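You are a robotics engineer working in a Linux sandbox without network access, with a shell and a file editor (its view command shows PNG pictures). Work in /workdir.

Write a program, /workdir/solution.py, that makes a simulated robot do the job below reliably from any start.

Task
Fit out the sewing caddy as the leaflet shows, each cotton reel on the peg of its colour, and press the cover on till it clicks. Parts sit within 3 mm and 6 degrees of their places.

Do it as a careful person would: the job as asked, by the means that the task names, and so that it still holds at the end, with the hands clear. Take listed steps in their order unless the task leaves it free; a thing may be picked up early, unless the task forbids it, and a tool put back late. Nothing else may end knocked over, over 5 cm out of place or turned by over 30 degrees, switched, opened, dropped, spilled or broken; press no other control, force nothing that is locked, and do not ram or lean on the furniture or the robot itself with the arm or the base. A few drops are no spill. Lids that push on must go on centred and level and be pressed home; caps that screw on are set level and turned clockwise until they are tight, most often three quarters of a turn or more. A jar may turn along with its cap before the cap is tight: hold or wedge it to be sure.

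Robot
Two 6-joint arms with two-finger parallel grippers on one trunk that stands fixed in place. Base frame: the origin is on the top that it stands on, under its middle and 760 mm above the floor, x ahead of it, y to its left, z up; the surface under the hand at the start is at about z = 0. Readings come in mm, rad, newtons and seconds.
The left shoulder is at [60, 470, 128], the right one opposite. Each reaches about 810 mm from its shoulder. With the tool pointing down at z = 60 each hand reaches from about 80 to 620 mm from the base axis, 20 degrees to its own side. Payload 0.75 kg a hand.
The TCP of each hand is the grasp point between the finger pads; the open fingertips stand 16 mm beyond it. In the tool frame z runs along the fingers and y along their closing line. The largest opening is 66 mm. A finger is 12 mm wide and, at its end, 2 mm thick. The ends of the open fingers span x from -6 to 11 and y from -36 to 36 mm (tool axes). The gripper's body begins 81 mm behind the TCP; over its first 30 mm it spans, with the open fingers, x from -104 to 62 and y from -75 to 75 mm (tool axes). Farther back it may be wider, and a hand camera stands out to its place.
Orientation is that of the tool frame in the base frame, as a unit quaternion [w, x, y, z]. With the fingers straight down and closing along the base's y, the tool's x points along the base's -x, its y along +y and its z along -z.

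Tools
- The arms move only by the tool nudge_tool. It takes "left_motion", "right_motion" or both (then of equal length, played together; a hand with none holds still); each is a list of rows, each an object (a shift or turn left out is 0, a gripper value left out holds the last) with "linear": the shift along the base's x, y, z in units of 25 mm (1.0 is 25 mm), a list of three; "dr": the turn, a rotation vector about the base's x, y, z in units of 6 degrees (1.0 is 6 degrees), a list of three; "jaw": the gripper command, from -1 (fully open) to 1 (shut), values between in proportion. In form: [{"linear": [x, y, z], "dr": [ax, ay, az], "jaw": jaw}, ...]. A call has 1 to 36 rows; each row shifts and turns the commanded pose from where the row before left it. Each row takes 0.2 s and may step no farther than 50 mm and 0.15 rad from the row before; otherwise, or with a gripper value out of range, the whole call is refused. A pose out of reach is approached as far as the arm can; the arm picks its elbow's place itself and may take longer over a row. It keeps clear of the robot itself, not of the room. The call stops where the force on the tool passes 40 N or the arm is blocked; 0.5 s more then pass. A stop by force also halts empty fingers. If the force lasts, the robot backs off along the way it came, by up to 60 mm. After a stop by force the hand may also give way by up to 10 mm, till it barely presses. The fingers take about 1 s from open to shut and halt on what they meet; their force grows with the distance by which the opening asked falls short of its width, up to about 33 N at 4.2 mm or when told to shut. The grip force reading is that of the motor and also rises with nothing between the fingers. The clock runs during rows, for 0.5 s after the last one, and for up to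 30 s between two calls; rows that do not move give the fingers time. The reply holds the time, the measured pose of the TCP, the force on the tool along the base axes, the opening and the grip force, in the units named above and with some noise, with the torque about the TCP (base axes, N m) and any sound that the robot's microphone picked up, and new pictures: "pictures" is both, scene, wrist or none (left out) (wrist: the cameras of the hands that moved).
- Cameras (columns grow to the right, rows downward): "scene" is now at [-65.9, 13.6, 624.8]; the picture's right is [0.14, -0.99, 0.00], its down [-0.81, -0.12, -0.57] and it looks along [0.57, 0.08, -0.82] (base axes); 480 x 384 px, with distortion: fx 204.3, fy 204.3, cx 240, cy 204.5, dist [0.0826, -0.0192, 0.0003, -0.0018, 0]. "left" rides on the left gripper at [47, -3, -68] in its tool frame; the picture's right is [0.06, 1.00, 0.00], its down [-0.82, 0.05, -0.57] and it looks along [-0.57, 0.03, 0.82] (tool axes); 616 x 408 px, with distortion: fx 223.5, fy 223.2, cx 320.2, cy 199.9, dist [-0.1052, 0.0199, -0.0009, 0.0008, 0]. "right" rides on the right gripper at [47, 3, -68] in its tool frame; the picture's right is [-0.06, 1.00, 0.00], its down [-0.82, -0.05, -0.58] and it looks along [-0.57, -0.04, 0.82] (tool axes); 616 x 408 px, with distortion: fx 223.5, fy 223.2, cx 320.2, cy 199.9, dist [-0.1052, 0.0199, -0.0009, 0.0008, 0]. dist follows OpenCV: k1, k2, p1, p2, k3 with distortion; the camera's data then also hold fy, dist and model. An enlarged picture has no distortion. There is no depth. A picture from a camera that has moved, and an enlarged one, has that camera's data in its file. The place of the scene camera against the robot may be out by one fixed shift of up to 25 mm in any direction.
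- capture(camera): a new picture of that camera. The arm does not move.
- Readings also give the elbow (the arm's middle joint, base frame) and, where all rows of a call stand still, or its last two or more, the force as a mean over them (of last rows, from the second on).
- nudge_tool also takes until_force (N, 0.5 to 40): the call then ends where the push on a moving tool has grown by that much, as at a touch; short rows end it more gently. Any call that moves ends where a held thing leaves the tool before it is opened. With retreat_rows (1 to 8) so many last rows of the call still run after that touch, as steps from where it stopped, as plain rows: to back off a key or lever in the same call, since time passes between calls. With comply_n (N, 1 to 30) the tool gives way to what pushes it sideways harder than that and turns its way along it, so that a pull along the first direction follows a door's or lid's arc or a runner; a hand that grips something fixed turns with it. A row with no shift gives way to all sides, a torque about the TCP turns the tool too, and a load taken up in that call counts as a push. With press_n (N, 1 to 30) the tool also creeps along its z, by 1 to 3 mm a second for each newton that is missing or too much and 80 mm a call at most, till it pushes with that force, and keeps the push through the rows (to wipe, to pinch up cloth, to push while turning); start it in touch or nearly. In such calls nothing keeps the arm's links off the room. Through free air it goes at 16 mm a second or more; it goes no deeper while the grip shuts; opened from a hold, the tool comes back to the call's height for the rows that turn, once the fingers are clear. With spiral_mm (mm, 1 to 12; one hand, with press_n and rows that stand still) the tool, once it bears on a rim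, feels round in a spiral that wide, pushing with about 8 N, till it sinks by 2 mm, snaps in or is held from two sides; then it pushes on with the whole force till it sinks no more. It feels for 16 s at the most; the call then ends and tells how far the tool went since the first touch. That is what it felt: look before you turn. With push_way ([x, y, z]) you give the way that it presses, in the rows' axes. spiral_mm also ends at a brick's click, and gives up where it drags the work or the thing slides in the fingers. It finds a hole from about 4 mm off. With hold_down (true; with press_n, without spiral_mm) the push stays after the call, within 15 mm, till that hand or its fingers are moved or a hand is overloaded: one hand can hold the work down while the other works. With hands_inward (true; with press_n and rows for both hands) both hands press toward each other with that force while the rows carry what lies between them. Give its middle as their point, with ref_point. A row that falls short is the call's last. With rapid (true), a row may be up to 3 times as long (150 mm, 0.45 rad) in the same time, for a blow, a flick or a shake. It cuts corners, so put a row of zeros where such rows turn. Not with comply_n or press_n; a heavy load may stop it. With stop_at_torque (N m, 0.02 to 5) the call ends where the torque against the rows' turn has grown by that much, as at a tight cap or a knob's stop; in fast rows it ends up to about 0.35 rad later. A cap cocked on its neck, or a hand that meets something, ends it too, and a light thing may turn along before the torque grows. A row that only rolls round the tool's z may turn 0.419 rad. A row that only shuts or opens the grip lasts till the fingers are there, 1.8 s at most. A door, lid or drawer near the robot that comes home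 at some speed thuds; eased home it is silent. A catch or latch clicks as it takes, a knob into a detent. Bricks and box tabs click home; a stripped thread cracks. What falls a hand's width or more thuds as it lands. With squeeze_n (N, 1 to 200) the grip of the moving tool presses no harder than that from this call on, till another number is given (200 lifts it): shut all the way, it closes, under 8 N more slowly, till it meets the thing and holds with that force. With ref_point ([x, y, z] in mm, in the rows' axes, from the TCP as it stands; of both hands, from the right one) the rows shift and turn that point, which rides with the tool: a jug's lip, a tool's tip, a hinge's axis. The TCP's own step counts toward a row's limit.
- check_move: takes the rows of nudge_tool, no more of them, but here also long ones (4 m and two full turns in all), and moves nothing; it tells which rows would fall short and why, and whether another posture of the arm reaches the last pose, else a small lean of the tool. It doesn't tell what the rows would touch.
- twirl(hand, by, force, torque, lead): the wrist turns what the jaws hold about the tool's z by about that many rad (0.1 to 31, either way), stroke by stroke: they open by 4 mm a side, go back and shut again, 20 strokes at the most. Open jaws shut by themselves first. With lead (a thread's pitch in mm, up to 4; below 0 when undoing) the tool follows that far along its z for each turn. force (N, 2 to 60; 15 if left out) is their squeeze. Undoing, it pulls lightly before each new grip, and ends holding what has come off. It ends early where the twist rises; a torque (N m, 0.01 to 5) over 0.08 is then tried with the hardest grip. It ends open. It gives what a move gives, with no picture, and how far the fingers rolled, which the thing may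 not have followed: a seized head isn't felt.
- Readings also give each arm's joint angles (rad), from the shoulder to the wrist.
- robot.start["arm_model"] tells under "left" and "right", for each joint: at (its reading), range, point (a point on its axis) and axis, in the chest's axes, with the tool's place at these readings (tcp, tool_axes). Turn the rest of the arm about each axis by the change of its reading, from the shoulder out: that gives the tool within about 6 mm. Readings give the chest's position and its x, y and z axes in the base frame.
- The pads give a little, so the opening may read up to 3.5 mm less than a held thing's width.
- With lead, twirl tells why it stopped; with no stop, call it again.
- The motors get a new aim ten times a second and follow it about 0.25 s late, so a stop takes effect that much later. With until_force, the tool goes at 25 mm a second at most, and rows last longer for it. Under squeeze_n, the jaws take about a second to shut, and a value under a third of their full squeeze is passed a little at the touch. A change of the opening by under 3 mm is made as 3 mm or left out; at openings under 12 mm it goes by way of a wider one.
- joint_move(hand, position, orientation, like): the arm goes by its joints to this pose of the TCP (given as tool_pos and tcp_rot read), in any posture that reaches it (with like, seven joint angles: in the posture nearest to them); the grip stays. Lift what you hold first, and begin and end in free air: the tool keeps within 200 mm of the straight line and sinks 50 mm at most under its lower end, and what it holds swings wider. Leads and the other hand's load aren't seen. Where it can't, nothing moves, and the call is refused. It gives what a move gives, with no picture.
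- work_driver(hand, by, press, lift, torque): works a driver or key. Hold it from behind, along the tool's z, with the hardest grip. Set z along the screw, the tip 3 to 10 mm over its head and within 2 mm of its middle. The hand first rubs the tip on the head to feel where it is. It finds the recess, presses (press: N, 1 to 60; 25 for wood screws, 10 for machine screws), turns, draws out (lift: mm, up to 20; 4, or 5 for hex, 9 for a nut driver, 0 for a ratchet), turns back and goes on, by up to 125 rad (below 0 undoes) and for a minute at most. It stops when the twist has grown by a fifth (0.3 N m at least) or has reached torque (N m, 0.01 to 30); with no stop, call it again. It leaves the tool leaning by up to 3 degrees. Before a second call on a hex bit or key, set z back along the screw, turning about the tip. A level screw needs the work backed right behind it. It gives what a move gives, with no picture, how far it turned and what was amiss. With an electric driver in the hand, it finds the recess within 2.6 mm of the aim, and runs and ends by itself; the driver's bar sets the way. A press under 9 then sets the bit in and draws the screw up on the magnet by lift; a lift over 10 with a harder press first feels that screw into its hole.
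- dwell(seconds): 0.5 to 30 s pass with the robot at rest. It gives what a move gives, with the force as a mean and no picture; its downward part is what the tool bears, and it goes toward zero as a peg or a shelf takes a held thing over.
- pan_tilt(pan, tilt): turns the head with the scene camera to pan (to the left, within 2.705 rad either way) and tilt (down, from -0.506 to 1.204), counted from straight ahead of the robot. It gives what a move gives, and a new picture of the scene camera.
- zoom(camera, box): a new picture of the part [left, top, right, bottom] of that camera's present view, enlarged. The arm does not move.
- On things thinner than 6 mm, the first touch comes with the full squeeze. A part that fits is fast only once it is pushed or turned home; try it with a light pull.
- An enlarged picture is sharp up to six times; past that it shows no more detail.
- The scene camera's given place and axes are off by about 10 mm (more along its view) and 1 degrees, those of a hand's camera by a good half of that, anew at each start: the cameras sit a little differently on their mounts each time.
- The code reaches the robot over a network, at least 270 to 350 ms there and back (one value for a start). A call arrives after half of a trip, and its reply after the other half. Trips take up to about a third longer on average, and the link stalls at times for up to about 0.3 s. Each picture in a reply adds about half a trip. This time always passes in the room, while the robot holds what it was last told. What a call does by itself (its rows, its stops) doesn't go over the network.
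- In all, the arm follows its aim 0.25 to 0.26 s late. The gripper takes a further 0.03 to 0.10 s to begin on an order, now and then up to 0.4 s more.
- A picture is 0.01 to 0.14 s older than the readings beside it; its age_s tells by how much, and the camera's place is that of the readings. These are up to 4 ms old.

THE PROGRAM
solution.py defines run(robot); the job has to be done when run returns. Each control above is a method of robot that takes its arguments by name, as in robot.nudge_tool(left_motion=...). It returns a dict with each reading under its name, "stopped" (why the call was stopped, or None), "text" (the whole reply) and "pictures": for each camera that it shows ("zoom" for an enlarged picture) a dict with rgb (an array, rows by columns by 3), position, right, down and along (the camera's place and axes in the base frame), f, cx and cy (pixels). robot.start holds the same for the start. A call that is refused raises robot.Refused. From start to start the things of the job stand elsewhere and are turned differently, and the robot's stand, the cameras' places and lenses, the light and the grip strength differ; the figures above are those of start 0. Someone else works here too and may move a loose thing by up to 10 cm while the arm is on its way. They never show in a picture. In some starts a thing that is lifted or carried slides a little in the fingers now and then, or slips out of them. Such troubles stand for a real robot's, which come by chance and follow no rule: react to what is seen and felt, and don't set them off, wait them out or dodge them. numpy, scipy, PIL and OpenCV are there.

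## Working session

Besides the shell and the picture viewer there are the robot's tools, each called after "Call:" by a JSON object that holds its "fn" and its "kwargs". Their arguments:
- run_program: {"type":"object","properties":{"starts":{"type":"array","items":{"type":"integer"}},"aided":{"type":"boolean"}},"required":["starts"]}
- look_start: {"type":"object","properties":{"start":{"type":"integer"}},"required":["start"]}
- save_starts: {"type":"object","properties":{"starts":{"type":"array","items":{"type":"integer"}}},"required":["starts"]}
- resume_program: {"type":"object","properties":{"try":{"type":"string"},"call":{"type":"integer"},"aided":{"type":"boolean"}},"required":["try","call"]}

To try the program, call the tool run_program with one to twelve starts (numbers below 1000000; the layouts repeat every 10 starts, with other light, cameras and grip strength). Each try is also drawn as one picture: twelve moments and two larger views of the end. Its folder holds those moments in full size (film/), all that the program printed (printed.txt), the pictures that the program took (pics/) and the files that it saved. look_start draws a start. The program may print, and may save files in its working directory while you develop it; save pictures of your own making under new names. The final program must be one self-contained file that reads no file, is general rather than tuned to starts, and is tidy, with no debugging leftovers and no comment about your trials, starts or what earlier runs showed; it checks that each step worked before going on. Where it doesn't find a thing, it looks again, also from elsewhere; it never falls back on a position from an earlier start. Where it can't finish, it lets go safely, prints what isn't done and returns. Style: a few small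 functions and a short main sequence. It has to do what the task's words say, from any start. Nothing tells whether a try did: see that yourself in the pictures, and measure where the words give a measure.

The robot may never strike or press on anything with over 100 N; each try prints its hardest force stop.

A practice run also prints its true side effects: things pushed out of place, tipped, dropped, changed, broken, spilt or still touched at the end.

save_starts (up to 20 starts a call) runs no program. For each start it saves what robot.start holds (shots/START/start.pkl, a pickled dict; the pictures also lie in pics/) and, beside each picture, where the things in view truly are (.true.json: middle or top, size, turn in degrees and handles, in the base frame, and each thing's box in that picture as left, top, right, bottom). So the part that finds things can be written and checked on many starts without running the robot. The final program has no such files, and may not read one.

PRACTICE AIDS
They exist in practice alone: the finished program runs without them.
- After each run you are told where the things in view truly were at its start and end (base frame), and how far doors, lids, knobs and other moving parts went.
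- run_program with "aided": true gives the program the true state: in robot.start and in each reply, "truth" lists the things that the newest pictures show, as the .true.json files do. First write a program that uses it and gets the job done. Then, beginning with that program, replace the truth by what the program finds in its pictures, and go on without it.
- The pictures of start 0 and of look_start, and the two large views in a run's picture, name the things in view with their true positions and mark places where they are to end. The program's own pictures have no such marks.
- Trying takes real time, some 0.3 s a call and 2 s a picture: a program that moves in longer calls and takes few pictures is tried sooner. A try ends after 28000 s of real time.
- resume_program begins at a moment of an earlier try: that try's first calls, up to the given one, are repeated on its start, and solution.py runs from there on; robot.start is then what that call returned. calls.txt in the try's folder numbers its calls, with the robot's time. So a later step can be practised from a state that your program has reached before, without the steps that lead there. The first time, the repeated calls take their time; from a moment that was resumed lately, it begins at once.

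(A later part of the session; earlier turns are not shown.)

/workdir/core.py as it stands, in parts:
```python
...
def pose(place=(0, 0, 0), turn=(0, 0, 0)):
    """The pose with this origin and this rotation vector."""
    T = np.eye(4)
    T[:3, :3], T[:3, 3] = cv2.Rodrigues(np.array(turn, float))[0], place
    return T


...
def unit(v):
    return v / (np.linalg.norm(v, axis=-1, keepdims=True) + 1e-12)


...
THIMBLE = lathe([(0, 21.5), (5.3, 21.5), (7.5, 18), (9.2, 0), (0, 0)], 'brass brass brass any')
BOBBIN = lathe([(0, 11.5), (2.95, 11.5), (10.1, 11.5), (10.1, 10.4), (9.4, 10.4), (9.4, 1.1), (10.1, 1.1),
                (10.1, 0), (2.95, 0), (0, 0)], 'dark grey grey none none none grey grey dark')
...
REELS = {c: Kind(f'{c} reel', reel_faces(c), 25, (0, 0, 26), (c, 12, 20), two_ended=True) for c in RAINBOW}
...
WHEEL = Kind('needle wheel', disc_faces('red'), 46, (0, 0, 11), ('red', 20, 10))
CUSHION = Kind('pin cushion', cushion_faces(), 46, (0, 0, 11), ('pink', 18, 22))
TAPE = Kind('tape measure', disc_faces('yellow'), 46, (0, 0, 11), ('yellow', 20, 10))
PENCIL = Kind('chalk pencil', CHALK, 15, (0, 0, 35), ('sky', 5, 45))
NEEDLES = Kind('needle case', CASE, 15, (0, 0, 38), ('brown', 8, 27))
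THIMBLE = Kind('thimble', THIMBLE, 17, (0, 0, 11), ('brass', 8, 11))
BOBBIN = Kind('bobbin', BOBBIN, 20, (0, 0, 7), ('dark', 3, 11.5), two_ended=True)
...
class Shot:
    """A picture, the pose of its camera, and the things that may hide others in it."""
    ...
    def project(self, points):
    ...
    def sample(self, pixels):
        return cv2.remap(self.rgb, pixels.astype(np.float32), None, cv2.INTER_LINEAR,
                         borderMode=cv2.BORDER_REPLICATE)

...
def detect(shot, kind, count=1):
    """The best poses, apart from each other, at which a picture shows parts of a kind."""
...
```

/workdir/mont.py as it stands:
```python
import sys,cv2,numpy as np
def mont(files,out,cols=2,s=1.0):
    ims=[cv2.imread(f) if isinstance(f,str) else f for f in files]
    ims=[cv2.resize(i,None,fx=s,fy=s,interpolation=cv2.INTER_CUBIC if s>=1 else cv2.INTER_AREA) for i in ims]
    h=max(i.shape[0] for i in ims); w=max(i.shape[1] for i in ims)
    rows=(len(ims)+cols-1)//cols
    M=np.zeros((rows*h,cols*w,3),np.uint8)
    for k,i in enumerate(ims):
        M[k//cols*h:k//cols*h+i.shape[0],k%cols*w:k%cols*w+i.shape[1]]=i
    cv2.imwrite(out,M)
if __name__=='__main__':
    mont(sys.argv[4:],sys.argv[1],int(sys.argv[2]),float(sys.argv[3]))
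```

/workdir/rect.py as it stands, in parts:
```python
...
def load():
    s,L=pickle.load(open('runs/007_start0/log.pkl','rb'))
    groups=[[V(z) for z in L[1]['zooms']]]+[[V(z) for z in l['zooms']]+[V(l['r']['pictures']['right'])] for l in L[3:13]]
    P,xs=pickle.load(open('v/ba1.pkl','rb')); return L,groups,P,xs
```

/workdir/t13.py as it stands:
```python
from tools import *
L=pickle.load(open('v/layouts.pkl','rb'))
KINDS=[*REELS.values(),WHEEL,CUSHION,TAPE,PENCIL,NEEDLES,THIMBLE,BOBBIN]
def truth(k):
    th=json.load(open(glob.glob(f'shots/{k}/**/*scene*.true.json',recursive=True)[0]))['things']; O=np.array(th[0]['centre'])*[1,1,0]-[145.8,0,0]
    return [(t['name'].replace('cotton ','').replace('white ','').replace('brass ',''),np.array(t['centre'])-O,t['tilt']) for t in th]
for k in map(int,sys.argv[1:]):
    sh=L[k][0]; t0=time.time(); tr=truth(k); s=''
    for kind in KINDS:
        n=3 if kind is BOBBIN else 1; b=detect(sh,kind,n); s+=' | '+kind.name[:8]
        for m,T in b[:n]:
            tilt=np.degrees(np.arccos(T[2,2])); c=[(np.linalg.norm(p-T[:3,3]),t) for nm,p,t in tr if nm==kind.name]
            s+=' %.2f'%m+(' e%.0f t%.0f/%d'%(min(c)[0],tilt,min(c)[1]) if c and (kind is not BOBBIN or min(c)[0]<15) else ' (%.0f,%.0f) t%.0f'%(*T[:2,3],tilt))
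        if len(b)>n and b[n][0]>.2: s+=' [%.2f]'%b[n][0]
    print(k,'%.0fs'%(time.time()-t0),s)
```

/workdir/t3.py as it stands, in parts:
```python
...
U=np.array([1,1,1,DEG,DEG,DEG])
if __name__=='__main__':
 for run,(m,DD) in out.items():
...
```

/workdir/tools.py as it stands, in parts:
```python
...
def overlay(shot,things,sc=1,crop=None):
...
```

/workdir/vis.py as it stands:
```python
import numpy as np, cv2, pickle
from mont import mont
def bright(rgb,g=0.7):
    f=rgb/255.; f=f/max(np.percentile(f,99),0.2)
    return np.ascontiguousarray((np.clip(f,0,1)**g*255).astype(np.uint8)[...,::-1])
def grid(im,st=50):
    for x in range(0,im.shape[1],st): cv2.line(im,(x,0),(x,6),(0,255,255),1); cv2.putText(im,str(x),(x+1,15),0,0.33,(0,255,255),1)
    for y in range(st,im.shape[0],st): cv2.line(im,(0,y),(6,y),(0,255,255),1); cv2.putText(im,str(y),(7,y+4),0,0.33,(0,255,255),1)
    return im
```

View /workdir/v/a.png

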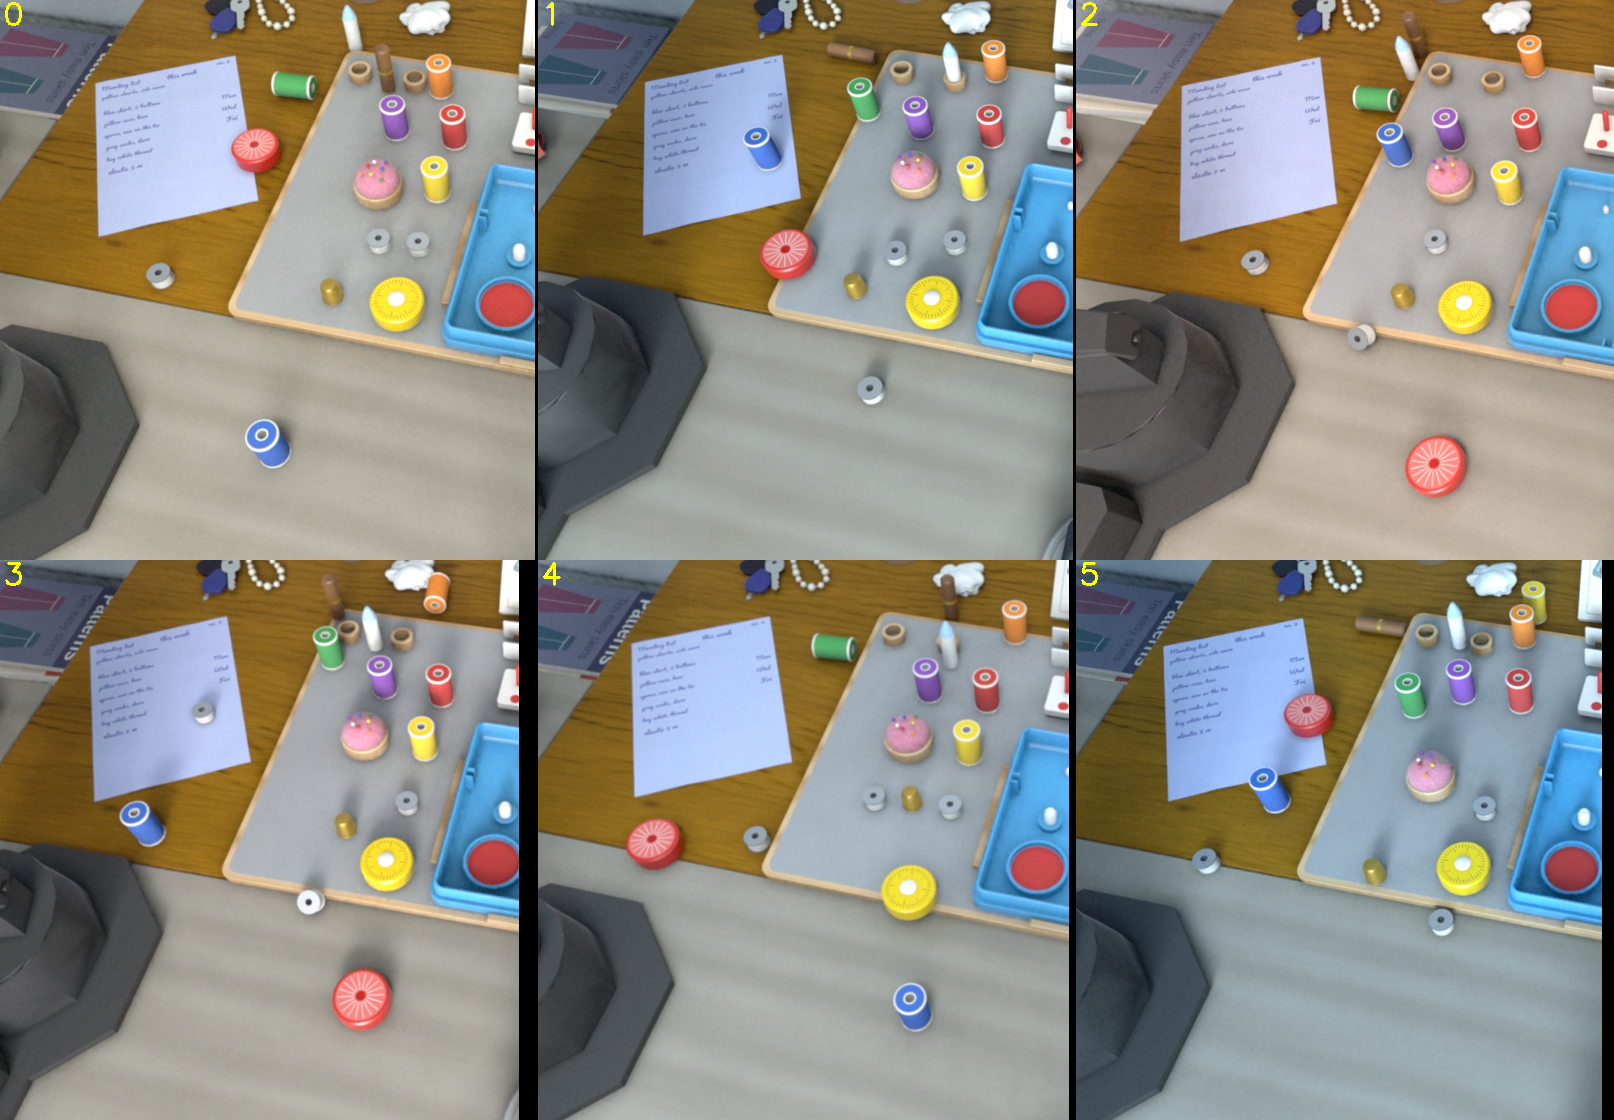

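View /workdir/v/b.png

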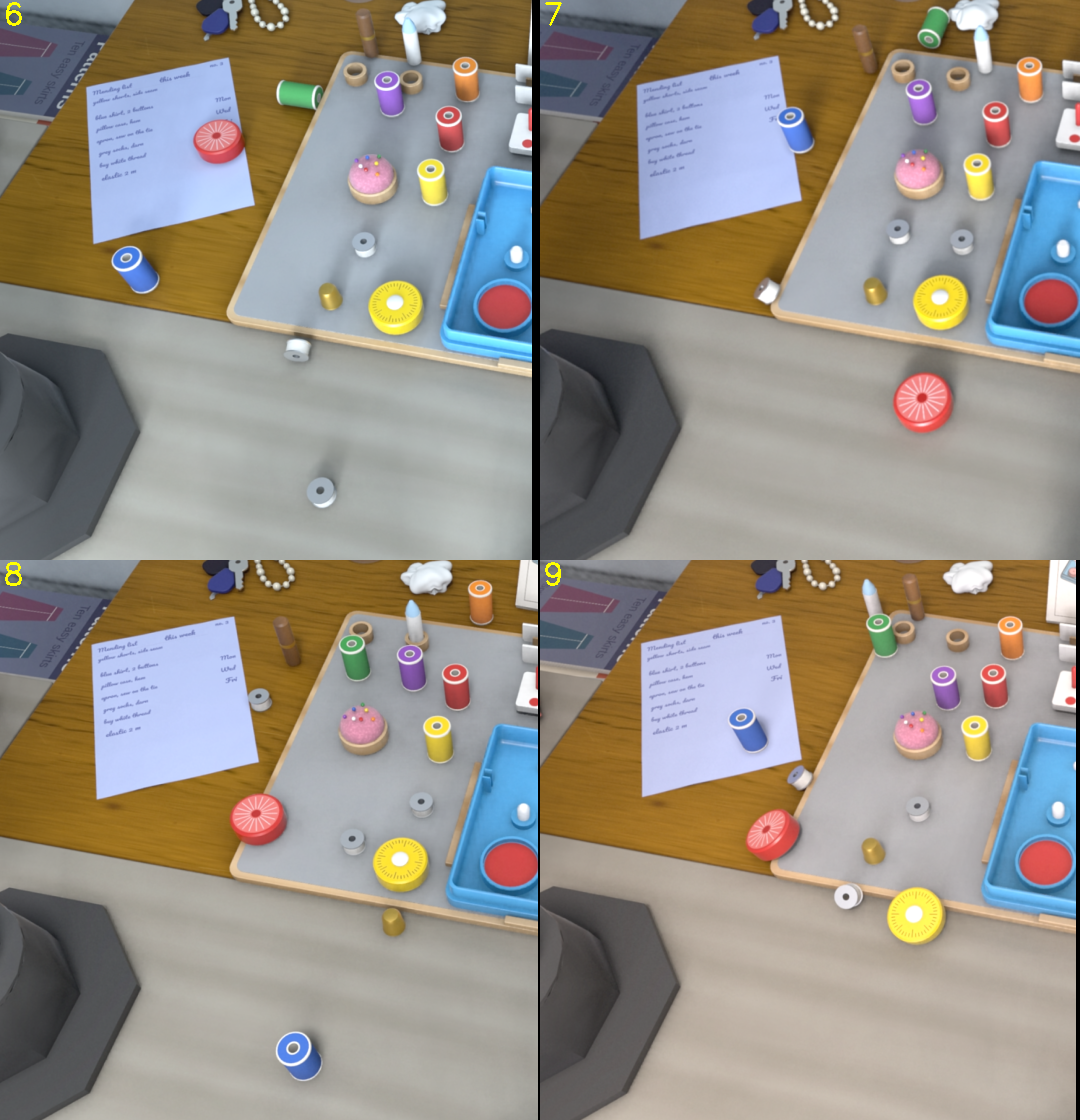

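```bash
cd /workdir && sed -i "s#v/layouts.pkl#v/mos.pkl#; s#L\[k\]\[0\]#L[k]#" t13.py && python t13.py 0 1 2 3 4 & cd /workdir; sleep 1; python t13.py 5 6 7 8 9; wait; python - <<'EOF'
from tools import *
L=pickle.load(open('/workdir/v/mos.pkl','rb'))
for m in L:
    pts=np.array([(x,y,9.2) for x in np.linspace(-90,230,20) for y in np.linspace(150,310,10)])
    print(np.median(m.sample(m.project(pts)[None])[0],0), m.sample(m.project(np.array([[[128,60,25.3],[128,-20,25.3],[60,20,12.3]]])))[0].round())
EOF
```

```text
0 13s  | red reel 0.40 e6 t4/0 | orange r 0.24 e6 t25/0 | yellow r 0.33 e8 t5/0 | green re 0.67 e2 t90/90 | blue ree 0.13 e8 t83/0 | purple r 0.72 e2 t2/0 | needle w 0.60 e18 t92/0 [0.39] | pin cush 0.43 e10 t3/0 [0.23] | tape mea 0.57 e17 t67/0 [0.36] | chalk pe 0.86 (255,325) t3 [0.54] | needle c 0.41 (220,278) t50 [0.35] | thimble 0.87 e3 t0/0 [0.48] | bobbin 0.90 e1 t4/0 0.88 (-1,177) t3 0.41 (208,68) t36 [0.39]
1 15s  | red reel 0.72 e1 t2/0 | orange r 0.37 e9 t7/0 | yellow r 0.49 e2 t2/0 | green re 0.79 e4 t1/0 | blue ree 0.64 e6 t1/0 | purple r 0.75 e2 t2/0 | needle w 0.41 e18 t98/0 [0.37] | pin cush 0.35 e8 t7/0 | tape mea 0.56 e16 t64/0 [0.33] | chalk pe 0.91 (206,241) t8 [0.52] | needle c 0.42 (216,374) t56 [0.37] | thimble 0.66 e1 t112/0 [0.35] | bobbin 0.92 (-4,176) t3 0.91 e1 t3/0 0.74 e1 t4/0 [0.38]
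2 12s  | red reel 0.34 e7 t6/0 | orange r 0.43 e3 t3/0 | yellow r 0.49 e1 t1/0 | green re 0.63 e2 t90/90 | blue ree 0.67 e1 t1/0 | purple r 0.78 e5 t1/0 | needle w 0.63 e13 t51/0 [0.46] | pin cush 0.36 e8 t8/0 | tape mea 0.52 e16 t43/0 [0.45] | chalk pe 0.81 (211,340) t11 [0.24] | needle c 0.50 (255,349) t33 [0.36] | thimble 0.87 e4 t2/0 [0.42] | bobbin 0.92 e3 t6/0 0.84 (-109,262) t48 0.42 (209,84) t33 [0.40]
3 10s  | red reel 0.35 e8 t9/0 | orange r 0.17 e11 t54/90 | yellow r 0.47 e5 t2/0 | green re 0.67 e2 t1/0 | blue ree 0.43 e6 t4/0 | purple r 0.64 e2 t2/0 | needle w 0.49 e15 t49/0 [0.42] | pin cush 0.39 e9 t9/0 [0.21] | tape mea 0.59 e16 t63/0 [0.36] | chalk pe 0.83 (191,266) t3 [0.41] | needle c 0.39 (256,337) t67 [0.37] | thimble 0.85 e4 t9/0 [0.45] | bobbin 0.90 (-3,176) t6 0.90 e5 t13/33 0.45 (219,-61) t69 [0.45]
4 9s  | red reel 0.44 e7 t4/0 | orange r 0.26 e9 t9/0 | yellow r 0.26 e8 t8/0 | green re 0.61 e1 t90/90 | blue ree 0.63 e3 t2/0 | purple r 0.43 e8 t5/0 | needle w 0.54 e19 t85/0 [0.40] | pin cush 0.41 e1 t1/0 | tape mea 0.54 e16 t49/0 [0.42] | chalk pe 0.81 (178,229) t3 [0.43] | needle c 0.56 (256,252) t1 [0.47] | thimble 0.79 e5 t13/0 [0.48] | bobbin 0.90 (-3,176) t8 0.74 e4 t8/0 0.44 (127,-46) t101 [0.42]
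5 9s  | red reel 0.73 e3 t1/0 | orange r 0.36 e6 t3/0 | yellow r 0.12 e354 t95/0 | green re 0.59 e2 t1/0 | blue ree 0.51 e4 t1/0 | purple r 0.45 e2 t1/0 | needle w 0.52 e4 t3/0 [0.40] | pin cush 0.06 e152 t29/0 | tape mea 0.50 e265 t66/0 [0.31] | chalk pe 0.56 (199,263) t3 [0.41] | needle c 0.34 (200,191) t46 | thimble 0.41 e336 t38/0 [0.39] | bobbin 0.44 (-102,70) t106 0.40 (-102,-27) t107 0.38 (-102,-10) t107 [0.36]
6 14s  | red reel 0.68 e2 t1/0 | orange r 0.34 e8 t9/0 | yellow r 0.58 e1 t1/0 | green re 0.60 e2 t90/90 | blue ree 0.26 e6 t19/0 | purple r 0.73 e2 t2/0 | needle w 0.58 e18 t93/0 [0.38] | pin cush 0.38 e7 t4/0 | tape mea 0.52 e17 t66/0 [0.38] | chalk pe 0.69 (248,250) t6 [0.51] | needle c 0.40 (264,306) t56 [0.25] | thimble 0.77 e4 t1/0 [0.36] | bobbin 0.93 e1 t2/0 0.83 e1 t4/0 0.41 (208,-76) t34 [0.40]
7 12s  | red reel 0.39 e9 t9/0 | orange r 0.19 e10 t85/0 | yellow r 0.48 e3 t2/0 | green re 0.20 e13 t69/90 | blue ree 0.67 e4 t1/1 | purple r 0.70 e3 t1/0 | needle w 0.72 e6 t4/0 [0.43] | pin cush 0.44 e8 t8/0 | tape mea 0.55 e17 t67/0 [0.31] | chalk pe 0.86 (237,221) t5 [0.51] | needle c 0.63 (198,335) t53 [0.34] | thimble 0.84 e4 t1/0 [0.51] | bobbin 0.92 (-1,177) t3 0.81 e3 t4/0 0.52 (208,88) t34 [0.45]
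8 15s  | red reel 0.52 e3 t2/0 | orange r 0.17 e11 t15/0 | yellow r 0.36 e6 t6/0 | green re 0.80 e7 t1/0 | blue ree 0.83 e7 t1/0 | purple r 0.58 e2 t2/0 | needle w 0.63 e7 t2/0 [0.39] | pin cush 0.37 e9 t4/0 | tape mea 0.54 e15 t68/0 [0.40] | chalk pe 0.87 (208,241) t11 [0.36] | needle c 0.59 (173,370) t32 [0.39] | thimble 0.93 e1 t3/0 [0.49] | bobbin 0.90 (-4,176) t4 0.76 e1 t4/0 0.40 (271,81) t55 [0.37]
9 14s  | red reel 0.52 e2 t2/0 | orange r 0.22 e461 t43/0 | yellow r 0.40 e3 t1/0 | green re 0.77 e5 t1/0 | blue ree 0.74 e8 t0/0 | purple r 0.83 e6 t1/0 | needle w 0.84 e8 t87/24 [0.39] | pin cush 0.38 e8 t9/0 | tape mea 0.67 e9 t45/15 [0.35] | chalk pe 0.60 (227,341) t2 [0.53] | needle c 0.39 (218,286) t55 [0.28] | thimble 0.83 e3 t1/0 [0.45] | bobbin 0.91 (-110,245) t36 0.77 e1 t4/0 0.45 (-267,1) t94 [0.36]
[86.13 84.07 81.08] [[151.  74.  23.]
 [ 33.  87.  38.]
 [ 40.  99. 141.]]
[68.98 73.73 77.05] [[125.  66.  23.]
 [ 25.  74.  37.]
 [ 28.  83. 128.]]
[87.99 81.88 78.42] [[153.  70.  22.]
 [ 33.  82.  36.]
 [ 41.  92. 129.]]
[78.97 80.1  80.11] [[132.  67.  27.]
 [ 29.  73.  36.]
 [ 32.  86. 131.]]
[80.07 85.37 90.95] [[142.  76.  28.]
 [ 30.  86.  43.]
 [ 38. 101. 154.]]
[70.84 84.27 94.9 ] [[122.  69.  24.]
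 [ 22.  80.  41.]
 [ 29.  95. 159.]]
[ 87.83  93.05 100.36] [[157.  84.  34.]
 [ 33.  88.  48.]
 [ 39. 106. 166.]]
[79.11 78.03 79.77] [[137.  68.  26.]
 [ 29.  77.  38.]
 [ 34.  90. 138.]]
[80.67 81.86 84.21] [[147.  73.  20.]
 [ 28.  84.  38.]
 [ 39.  97. 145.]]
[137.68 129.1  129.92] [[247. 118.  42.]
 [ 57. 132.  63.]
 [ 70. 151. 214.]]
```

```bash
cd /workdir && cat > t15.py <<'EOF'
from tools import *
L=pickle.load(open('v/mos.pkl','rb'))
KINDS=[*REELS.values(),WHEEL,CUSHION,TAPE,PENCIL,NEEDLES,THIMBLE,BOBBIN]
def truth(k):
    th=json.load(open(glob.glob(f'shots/{k}/**/*scene*.true.json',recursive=True)[0]))['things']; O=np.array(th[0]['centre'])*[1,1,0]-[145.8,0,0]
    return [(t['name'].replace('cotton ','').replace('white ','').replace('brass ',''),np.array(t['centre'])-O,t['tilt']) for t in th]
def crop(sh,kind,T,r=40,sc=3):
    u=sh.project(T[:3,3]); s=Shot({'rgb':np.zeros((2,2,3)),'f':1,'cx':0,'cy':0},sh.camera); a=np.maximum(np.round(u).astype(int)-r,0)
    s.rgb=sh.rgb[a[1]:a[1]+2*r,a[0]:a[0]+2*r]; s.size=np.array(s.rgb.shape[1::-1]); s.f=sh.f; s.middle=sh.middle-a; s.dist=sh.dist
    return overlay(s,[(kind.shape,T)],sc)
if __name__=='__main__':
    k=int(sys.argv[1]); sh=L[k]; a=[];b=[]
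    for kind in (REELS['red'],REELS['orange'],REELS['blue'],WHEEL,TAPE,CUSHION):
        p=[p for n,p,t in truth(k) if n==kind.name][0]
        a.append(crop(sh,kind,pose(p),50)); b.append(crop(sh,kind,detect(sh,kind)[0][1],50))
    mont(a+b,'v/a.png',6,1)
EOF
python t15.py 0
```

```text
(no output)
```

View /workdir/v/a.png

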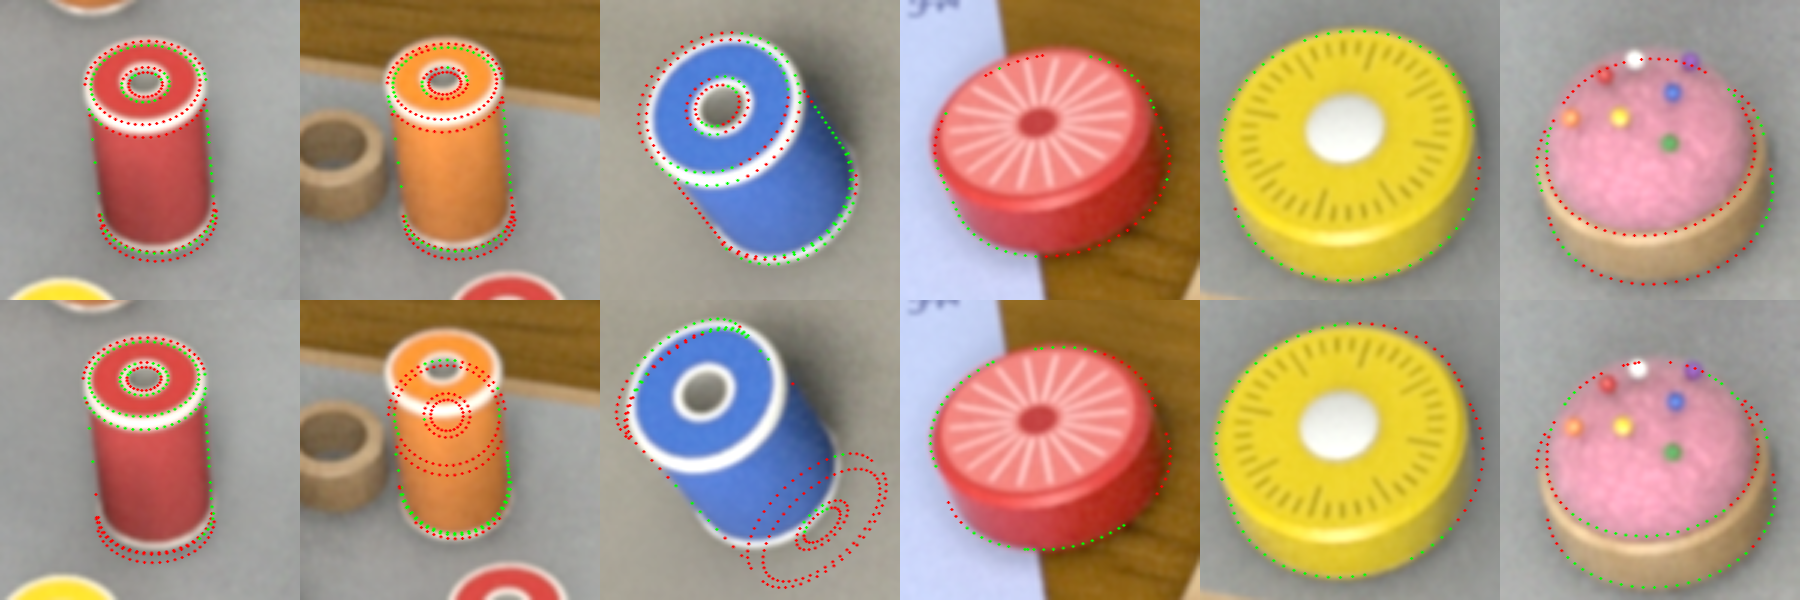

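```bash
cd /workdir && cat > t16.py <<'EOF'
from t15 import *
# colour statistics after white balance
pts=np.array([(x,y,9.2) for x in np.linspace(-90,230,20) for y in np.linspace(150,310,10)])
def hsv(sh,p,r=1):
    u=sh.project(np.array(p,float)).round().astype(int); px=sh.rgb[u[1]-r:u[1]+r+1,u[0]-r:u[0]+r+1].reshape(-1,3).mean(0)
    h=cv2.cvtColor(np.float32(px)[None,None],cv2.COLOR_RGB2HSV)[0,0]; h[0]=(h[0]+20)%360-20; return h
R={}
case={0:(213,275),2:(240,335),3:(245,330),4:(256,252),6:(250,300),7:(205,345),8:(170,365),9:(255,290)}
for k,sh in enumerate(L):
    sh.rgb*=np.float32([98,100,102]/np.median(sh.sample(sh.project(pts)[None])[0],0))
    for n,p,t in truth(k):
        if t>5: continue
        d=unit((sh.eye-p)*[1,1,0])
        if 'reel' in n and 'rack' not in n: R.setdefault(n+' side',[]).append(hsv(sh,p+12*d-3*Z)); R.setdefault(n+' top',[]).append(hsv(sh,p+8*np.cross(d,Z)+20*Z,0))
        if n in('needle wheel','tape measure'): R.setdefault(n+' side',[]).append(hsv(sh,p+23*d-1*Z)); R.setdefault(n+' top',[]).append(hsv(sh,p+12*d+7*Z,2))
        if n=='pin cushion': R.setdefault(n+' side',[]).append(hsv(sh,p+23*d-9*Z)); R.setdefault(n+' top',[]).append(hsv(sh,p+17*d+7*Z,2))
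        if n=='thimble': R.setdefault(n+' side',[]).append(hsv(sh,p+8*d-2*Z)); R.setdefault(n+' top',[]).append(hsv(sh,p+10*Z))
        if n=='bobbin': R.setdefault(n+' side',[]).append(hsv(sh,p+9.5*d-1*Z,0)); R.setdefault(n+' top',[]).append(hsv(sh,p+5.7*Z+6.5*np.cross(d,Z)))
        if n=='long divider': R.setdefault(n+' side',[]).append(hsv(sh,p+5*Z))
    for n,p in dict(desk=(20,470,0),desk2=(290,400,0),paper=(60,470,0),top=(-200,100,0),cup=(-11,17,22),cupw=(-11,-17,22),rack=(140,0,25),tray=(60,20,12),ring=(204,245,15),rim=(-98,200,9),well=(-50,0,19),handle=(67,-257,92)).items(): R.setdefault(n,[]).append(hsv(sh,p))
for n,v in R.items(): v=np.array(v); print('%-20s'%n,'h %.0f..%.0f  s %.2f..%.2f  v %.0f..%.0f'%(*np.c_[v.min(0),v.max(0)].ravel(),), 'med',np.median(v,0))
ims=[]
for k in (0,1,3,5,7,9):
    sh=L[k]; u=sh.project(np.array([225,305,20.])).astype(int); ims.append(bright(sh.rgb[max(u[1]-90,0):u[1]+60,u[0]-120:u[0]+120]))
mont(ims,'v/a.png',3,2.5)
EOF
python t16.py
```

```text
red reel side        h -1..1  s 0.68..0.73  v 94..170 med [  0.17   0.7  107.99]
red reel top         h 0..1  s 0.77..0.80  v 140..147 med [  0.92   0.79 143.38]
orange reel side     h 23..24  s 0.77..0.80  v 103..192 med [ 23.23   0.79 137.79]
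orange reel top      h 25..27  s 0.85..0.88  v 161..180 med [ 25.87   0.87 174.79]
yellow reel side     h 48..51  s 0.72..0.80  v 92..205 med [ 49.67   0.77 153.29]
yellow reel top      h 50..52  s 0.87..0.90  v 163..190 med [ 50.9    0.89 182.89]
blue reel side       h 223..225  s 0.71..0.75  v 107..158 med [224.01   0.72 140.19]
blue reel top        h 221..223  s 0.76..0.83  v 139..166 med [222.56   0.81 146.74]
purple reel side     h 266..270  s 0.56..0.61  v 70..149 med [269.1    0.59 104.41]
purple reel top      h 267..271  s 0.62..0.66  v 129..137 med [269.42   0.66 132.82]
long divider side    h 152..222  s 0.01..0.10  v 132..196 med [198.41   0.03 166.28]
needle wheel side    h -4..4  s 0.71..0.90  v 98..162 med [  1.97   0.79 131.39]
needle wheel top     h -2..1  s 0.42..0.55  v 162..190 med [  0.13   0.47 171.86]
tape measure side    h 48..52  s 0.85..0.91  v 124..204 med [ 50.24   0.88 188.76]
tape measure top     h 50..52  s 0.88..0.91  v 183..193 med [ 51.     0.89 187.2 ]
pin cushion side     h 31..36  s 0.38..0.47  v 87..165 med [ 33.73   0.43 123.39]
pin cushion top      h -19..340  s 0.40..0.43  v 151..209 med [335.77   0.41 177.46]
thimble side         h 41..45  s 0.68..0.78  v 91..128 med [ 43.1   0.7 114.5]
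thimble top          h 44..48  s 0.66..0.70  v 89..111 med [46.06  0.68 96.64]
bobbin side          h 35..239  s 0.02..0.09  v 107..202 med [106.41   0.03 155.22]
bobbin top           h 198..217  s 0.10..0.20  v 98..132 med [206.72   0.15 117.44]
desk                 h 222..226  s 0.31..0.37  v 145..182 med [223.41   0.34 164.85]
desk2                h 35..37  s 0.78..0.85  v 72..75 med [35.32  0.82 73.42]
paper                h 222..226  s 0.31..0.37  v 152..180 med [223.35   0.33 165.92]
top                  h 46..67  s 0.07..0.10  v 97..109 med [ 60.5    0.09 101.69]
cup                  h 23..27  s 0.44..0.58  v 56..95 med [25.91  0.52 74.18]
cupw                 h 203..220  s 0.06..0.19  v 124..179 med [210.95   0.13 155.88]
rack                 h 137..206  s 0.02..0.06  v 167..187 med [164.13   0.04 181.69]
tray                 h 206..208  s 0.71..0.76  v 168..178 med [206.85   0.74 170.06]
ring                 h 28..197  s 0.01..0.51  v 46..214 med [32.3   0.47 55.61]
rim                  h 33..55  s 0.36..0.88  v 154..180 med [ 36.01   0.39 156.15]
well                 h -20..339  s 0.41..0.43  v 140..173 med [335.96   0.42 152.91]
handle               h 205..208  s 0.70..0.75  v 170..180 med [206.56   0.74 175.76]
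green reel side      h 129..131  s 0.56..0.60  v 75..119 med [130.74   0.58 116.01]
green reel top       h 129..133  s 0.64..0.70  v 100..105 med [131.24   0.68 102.48]
```

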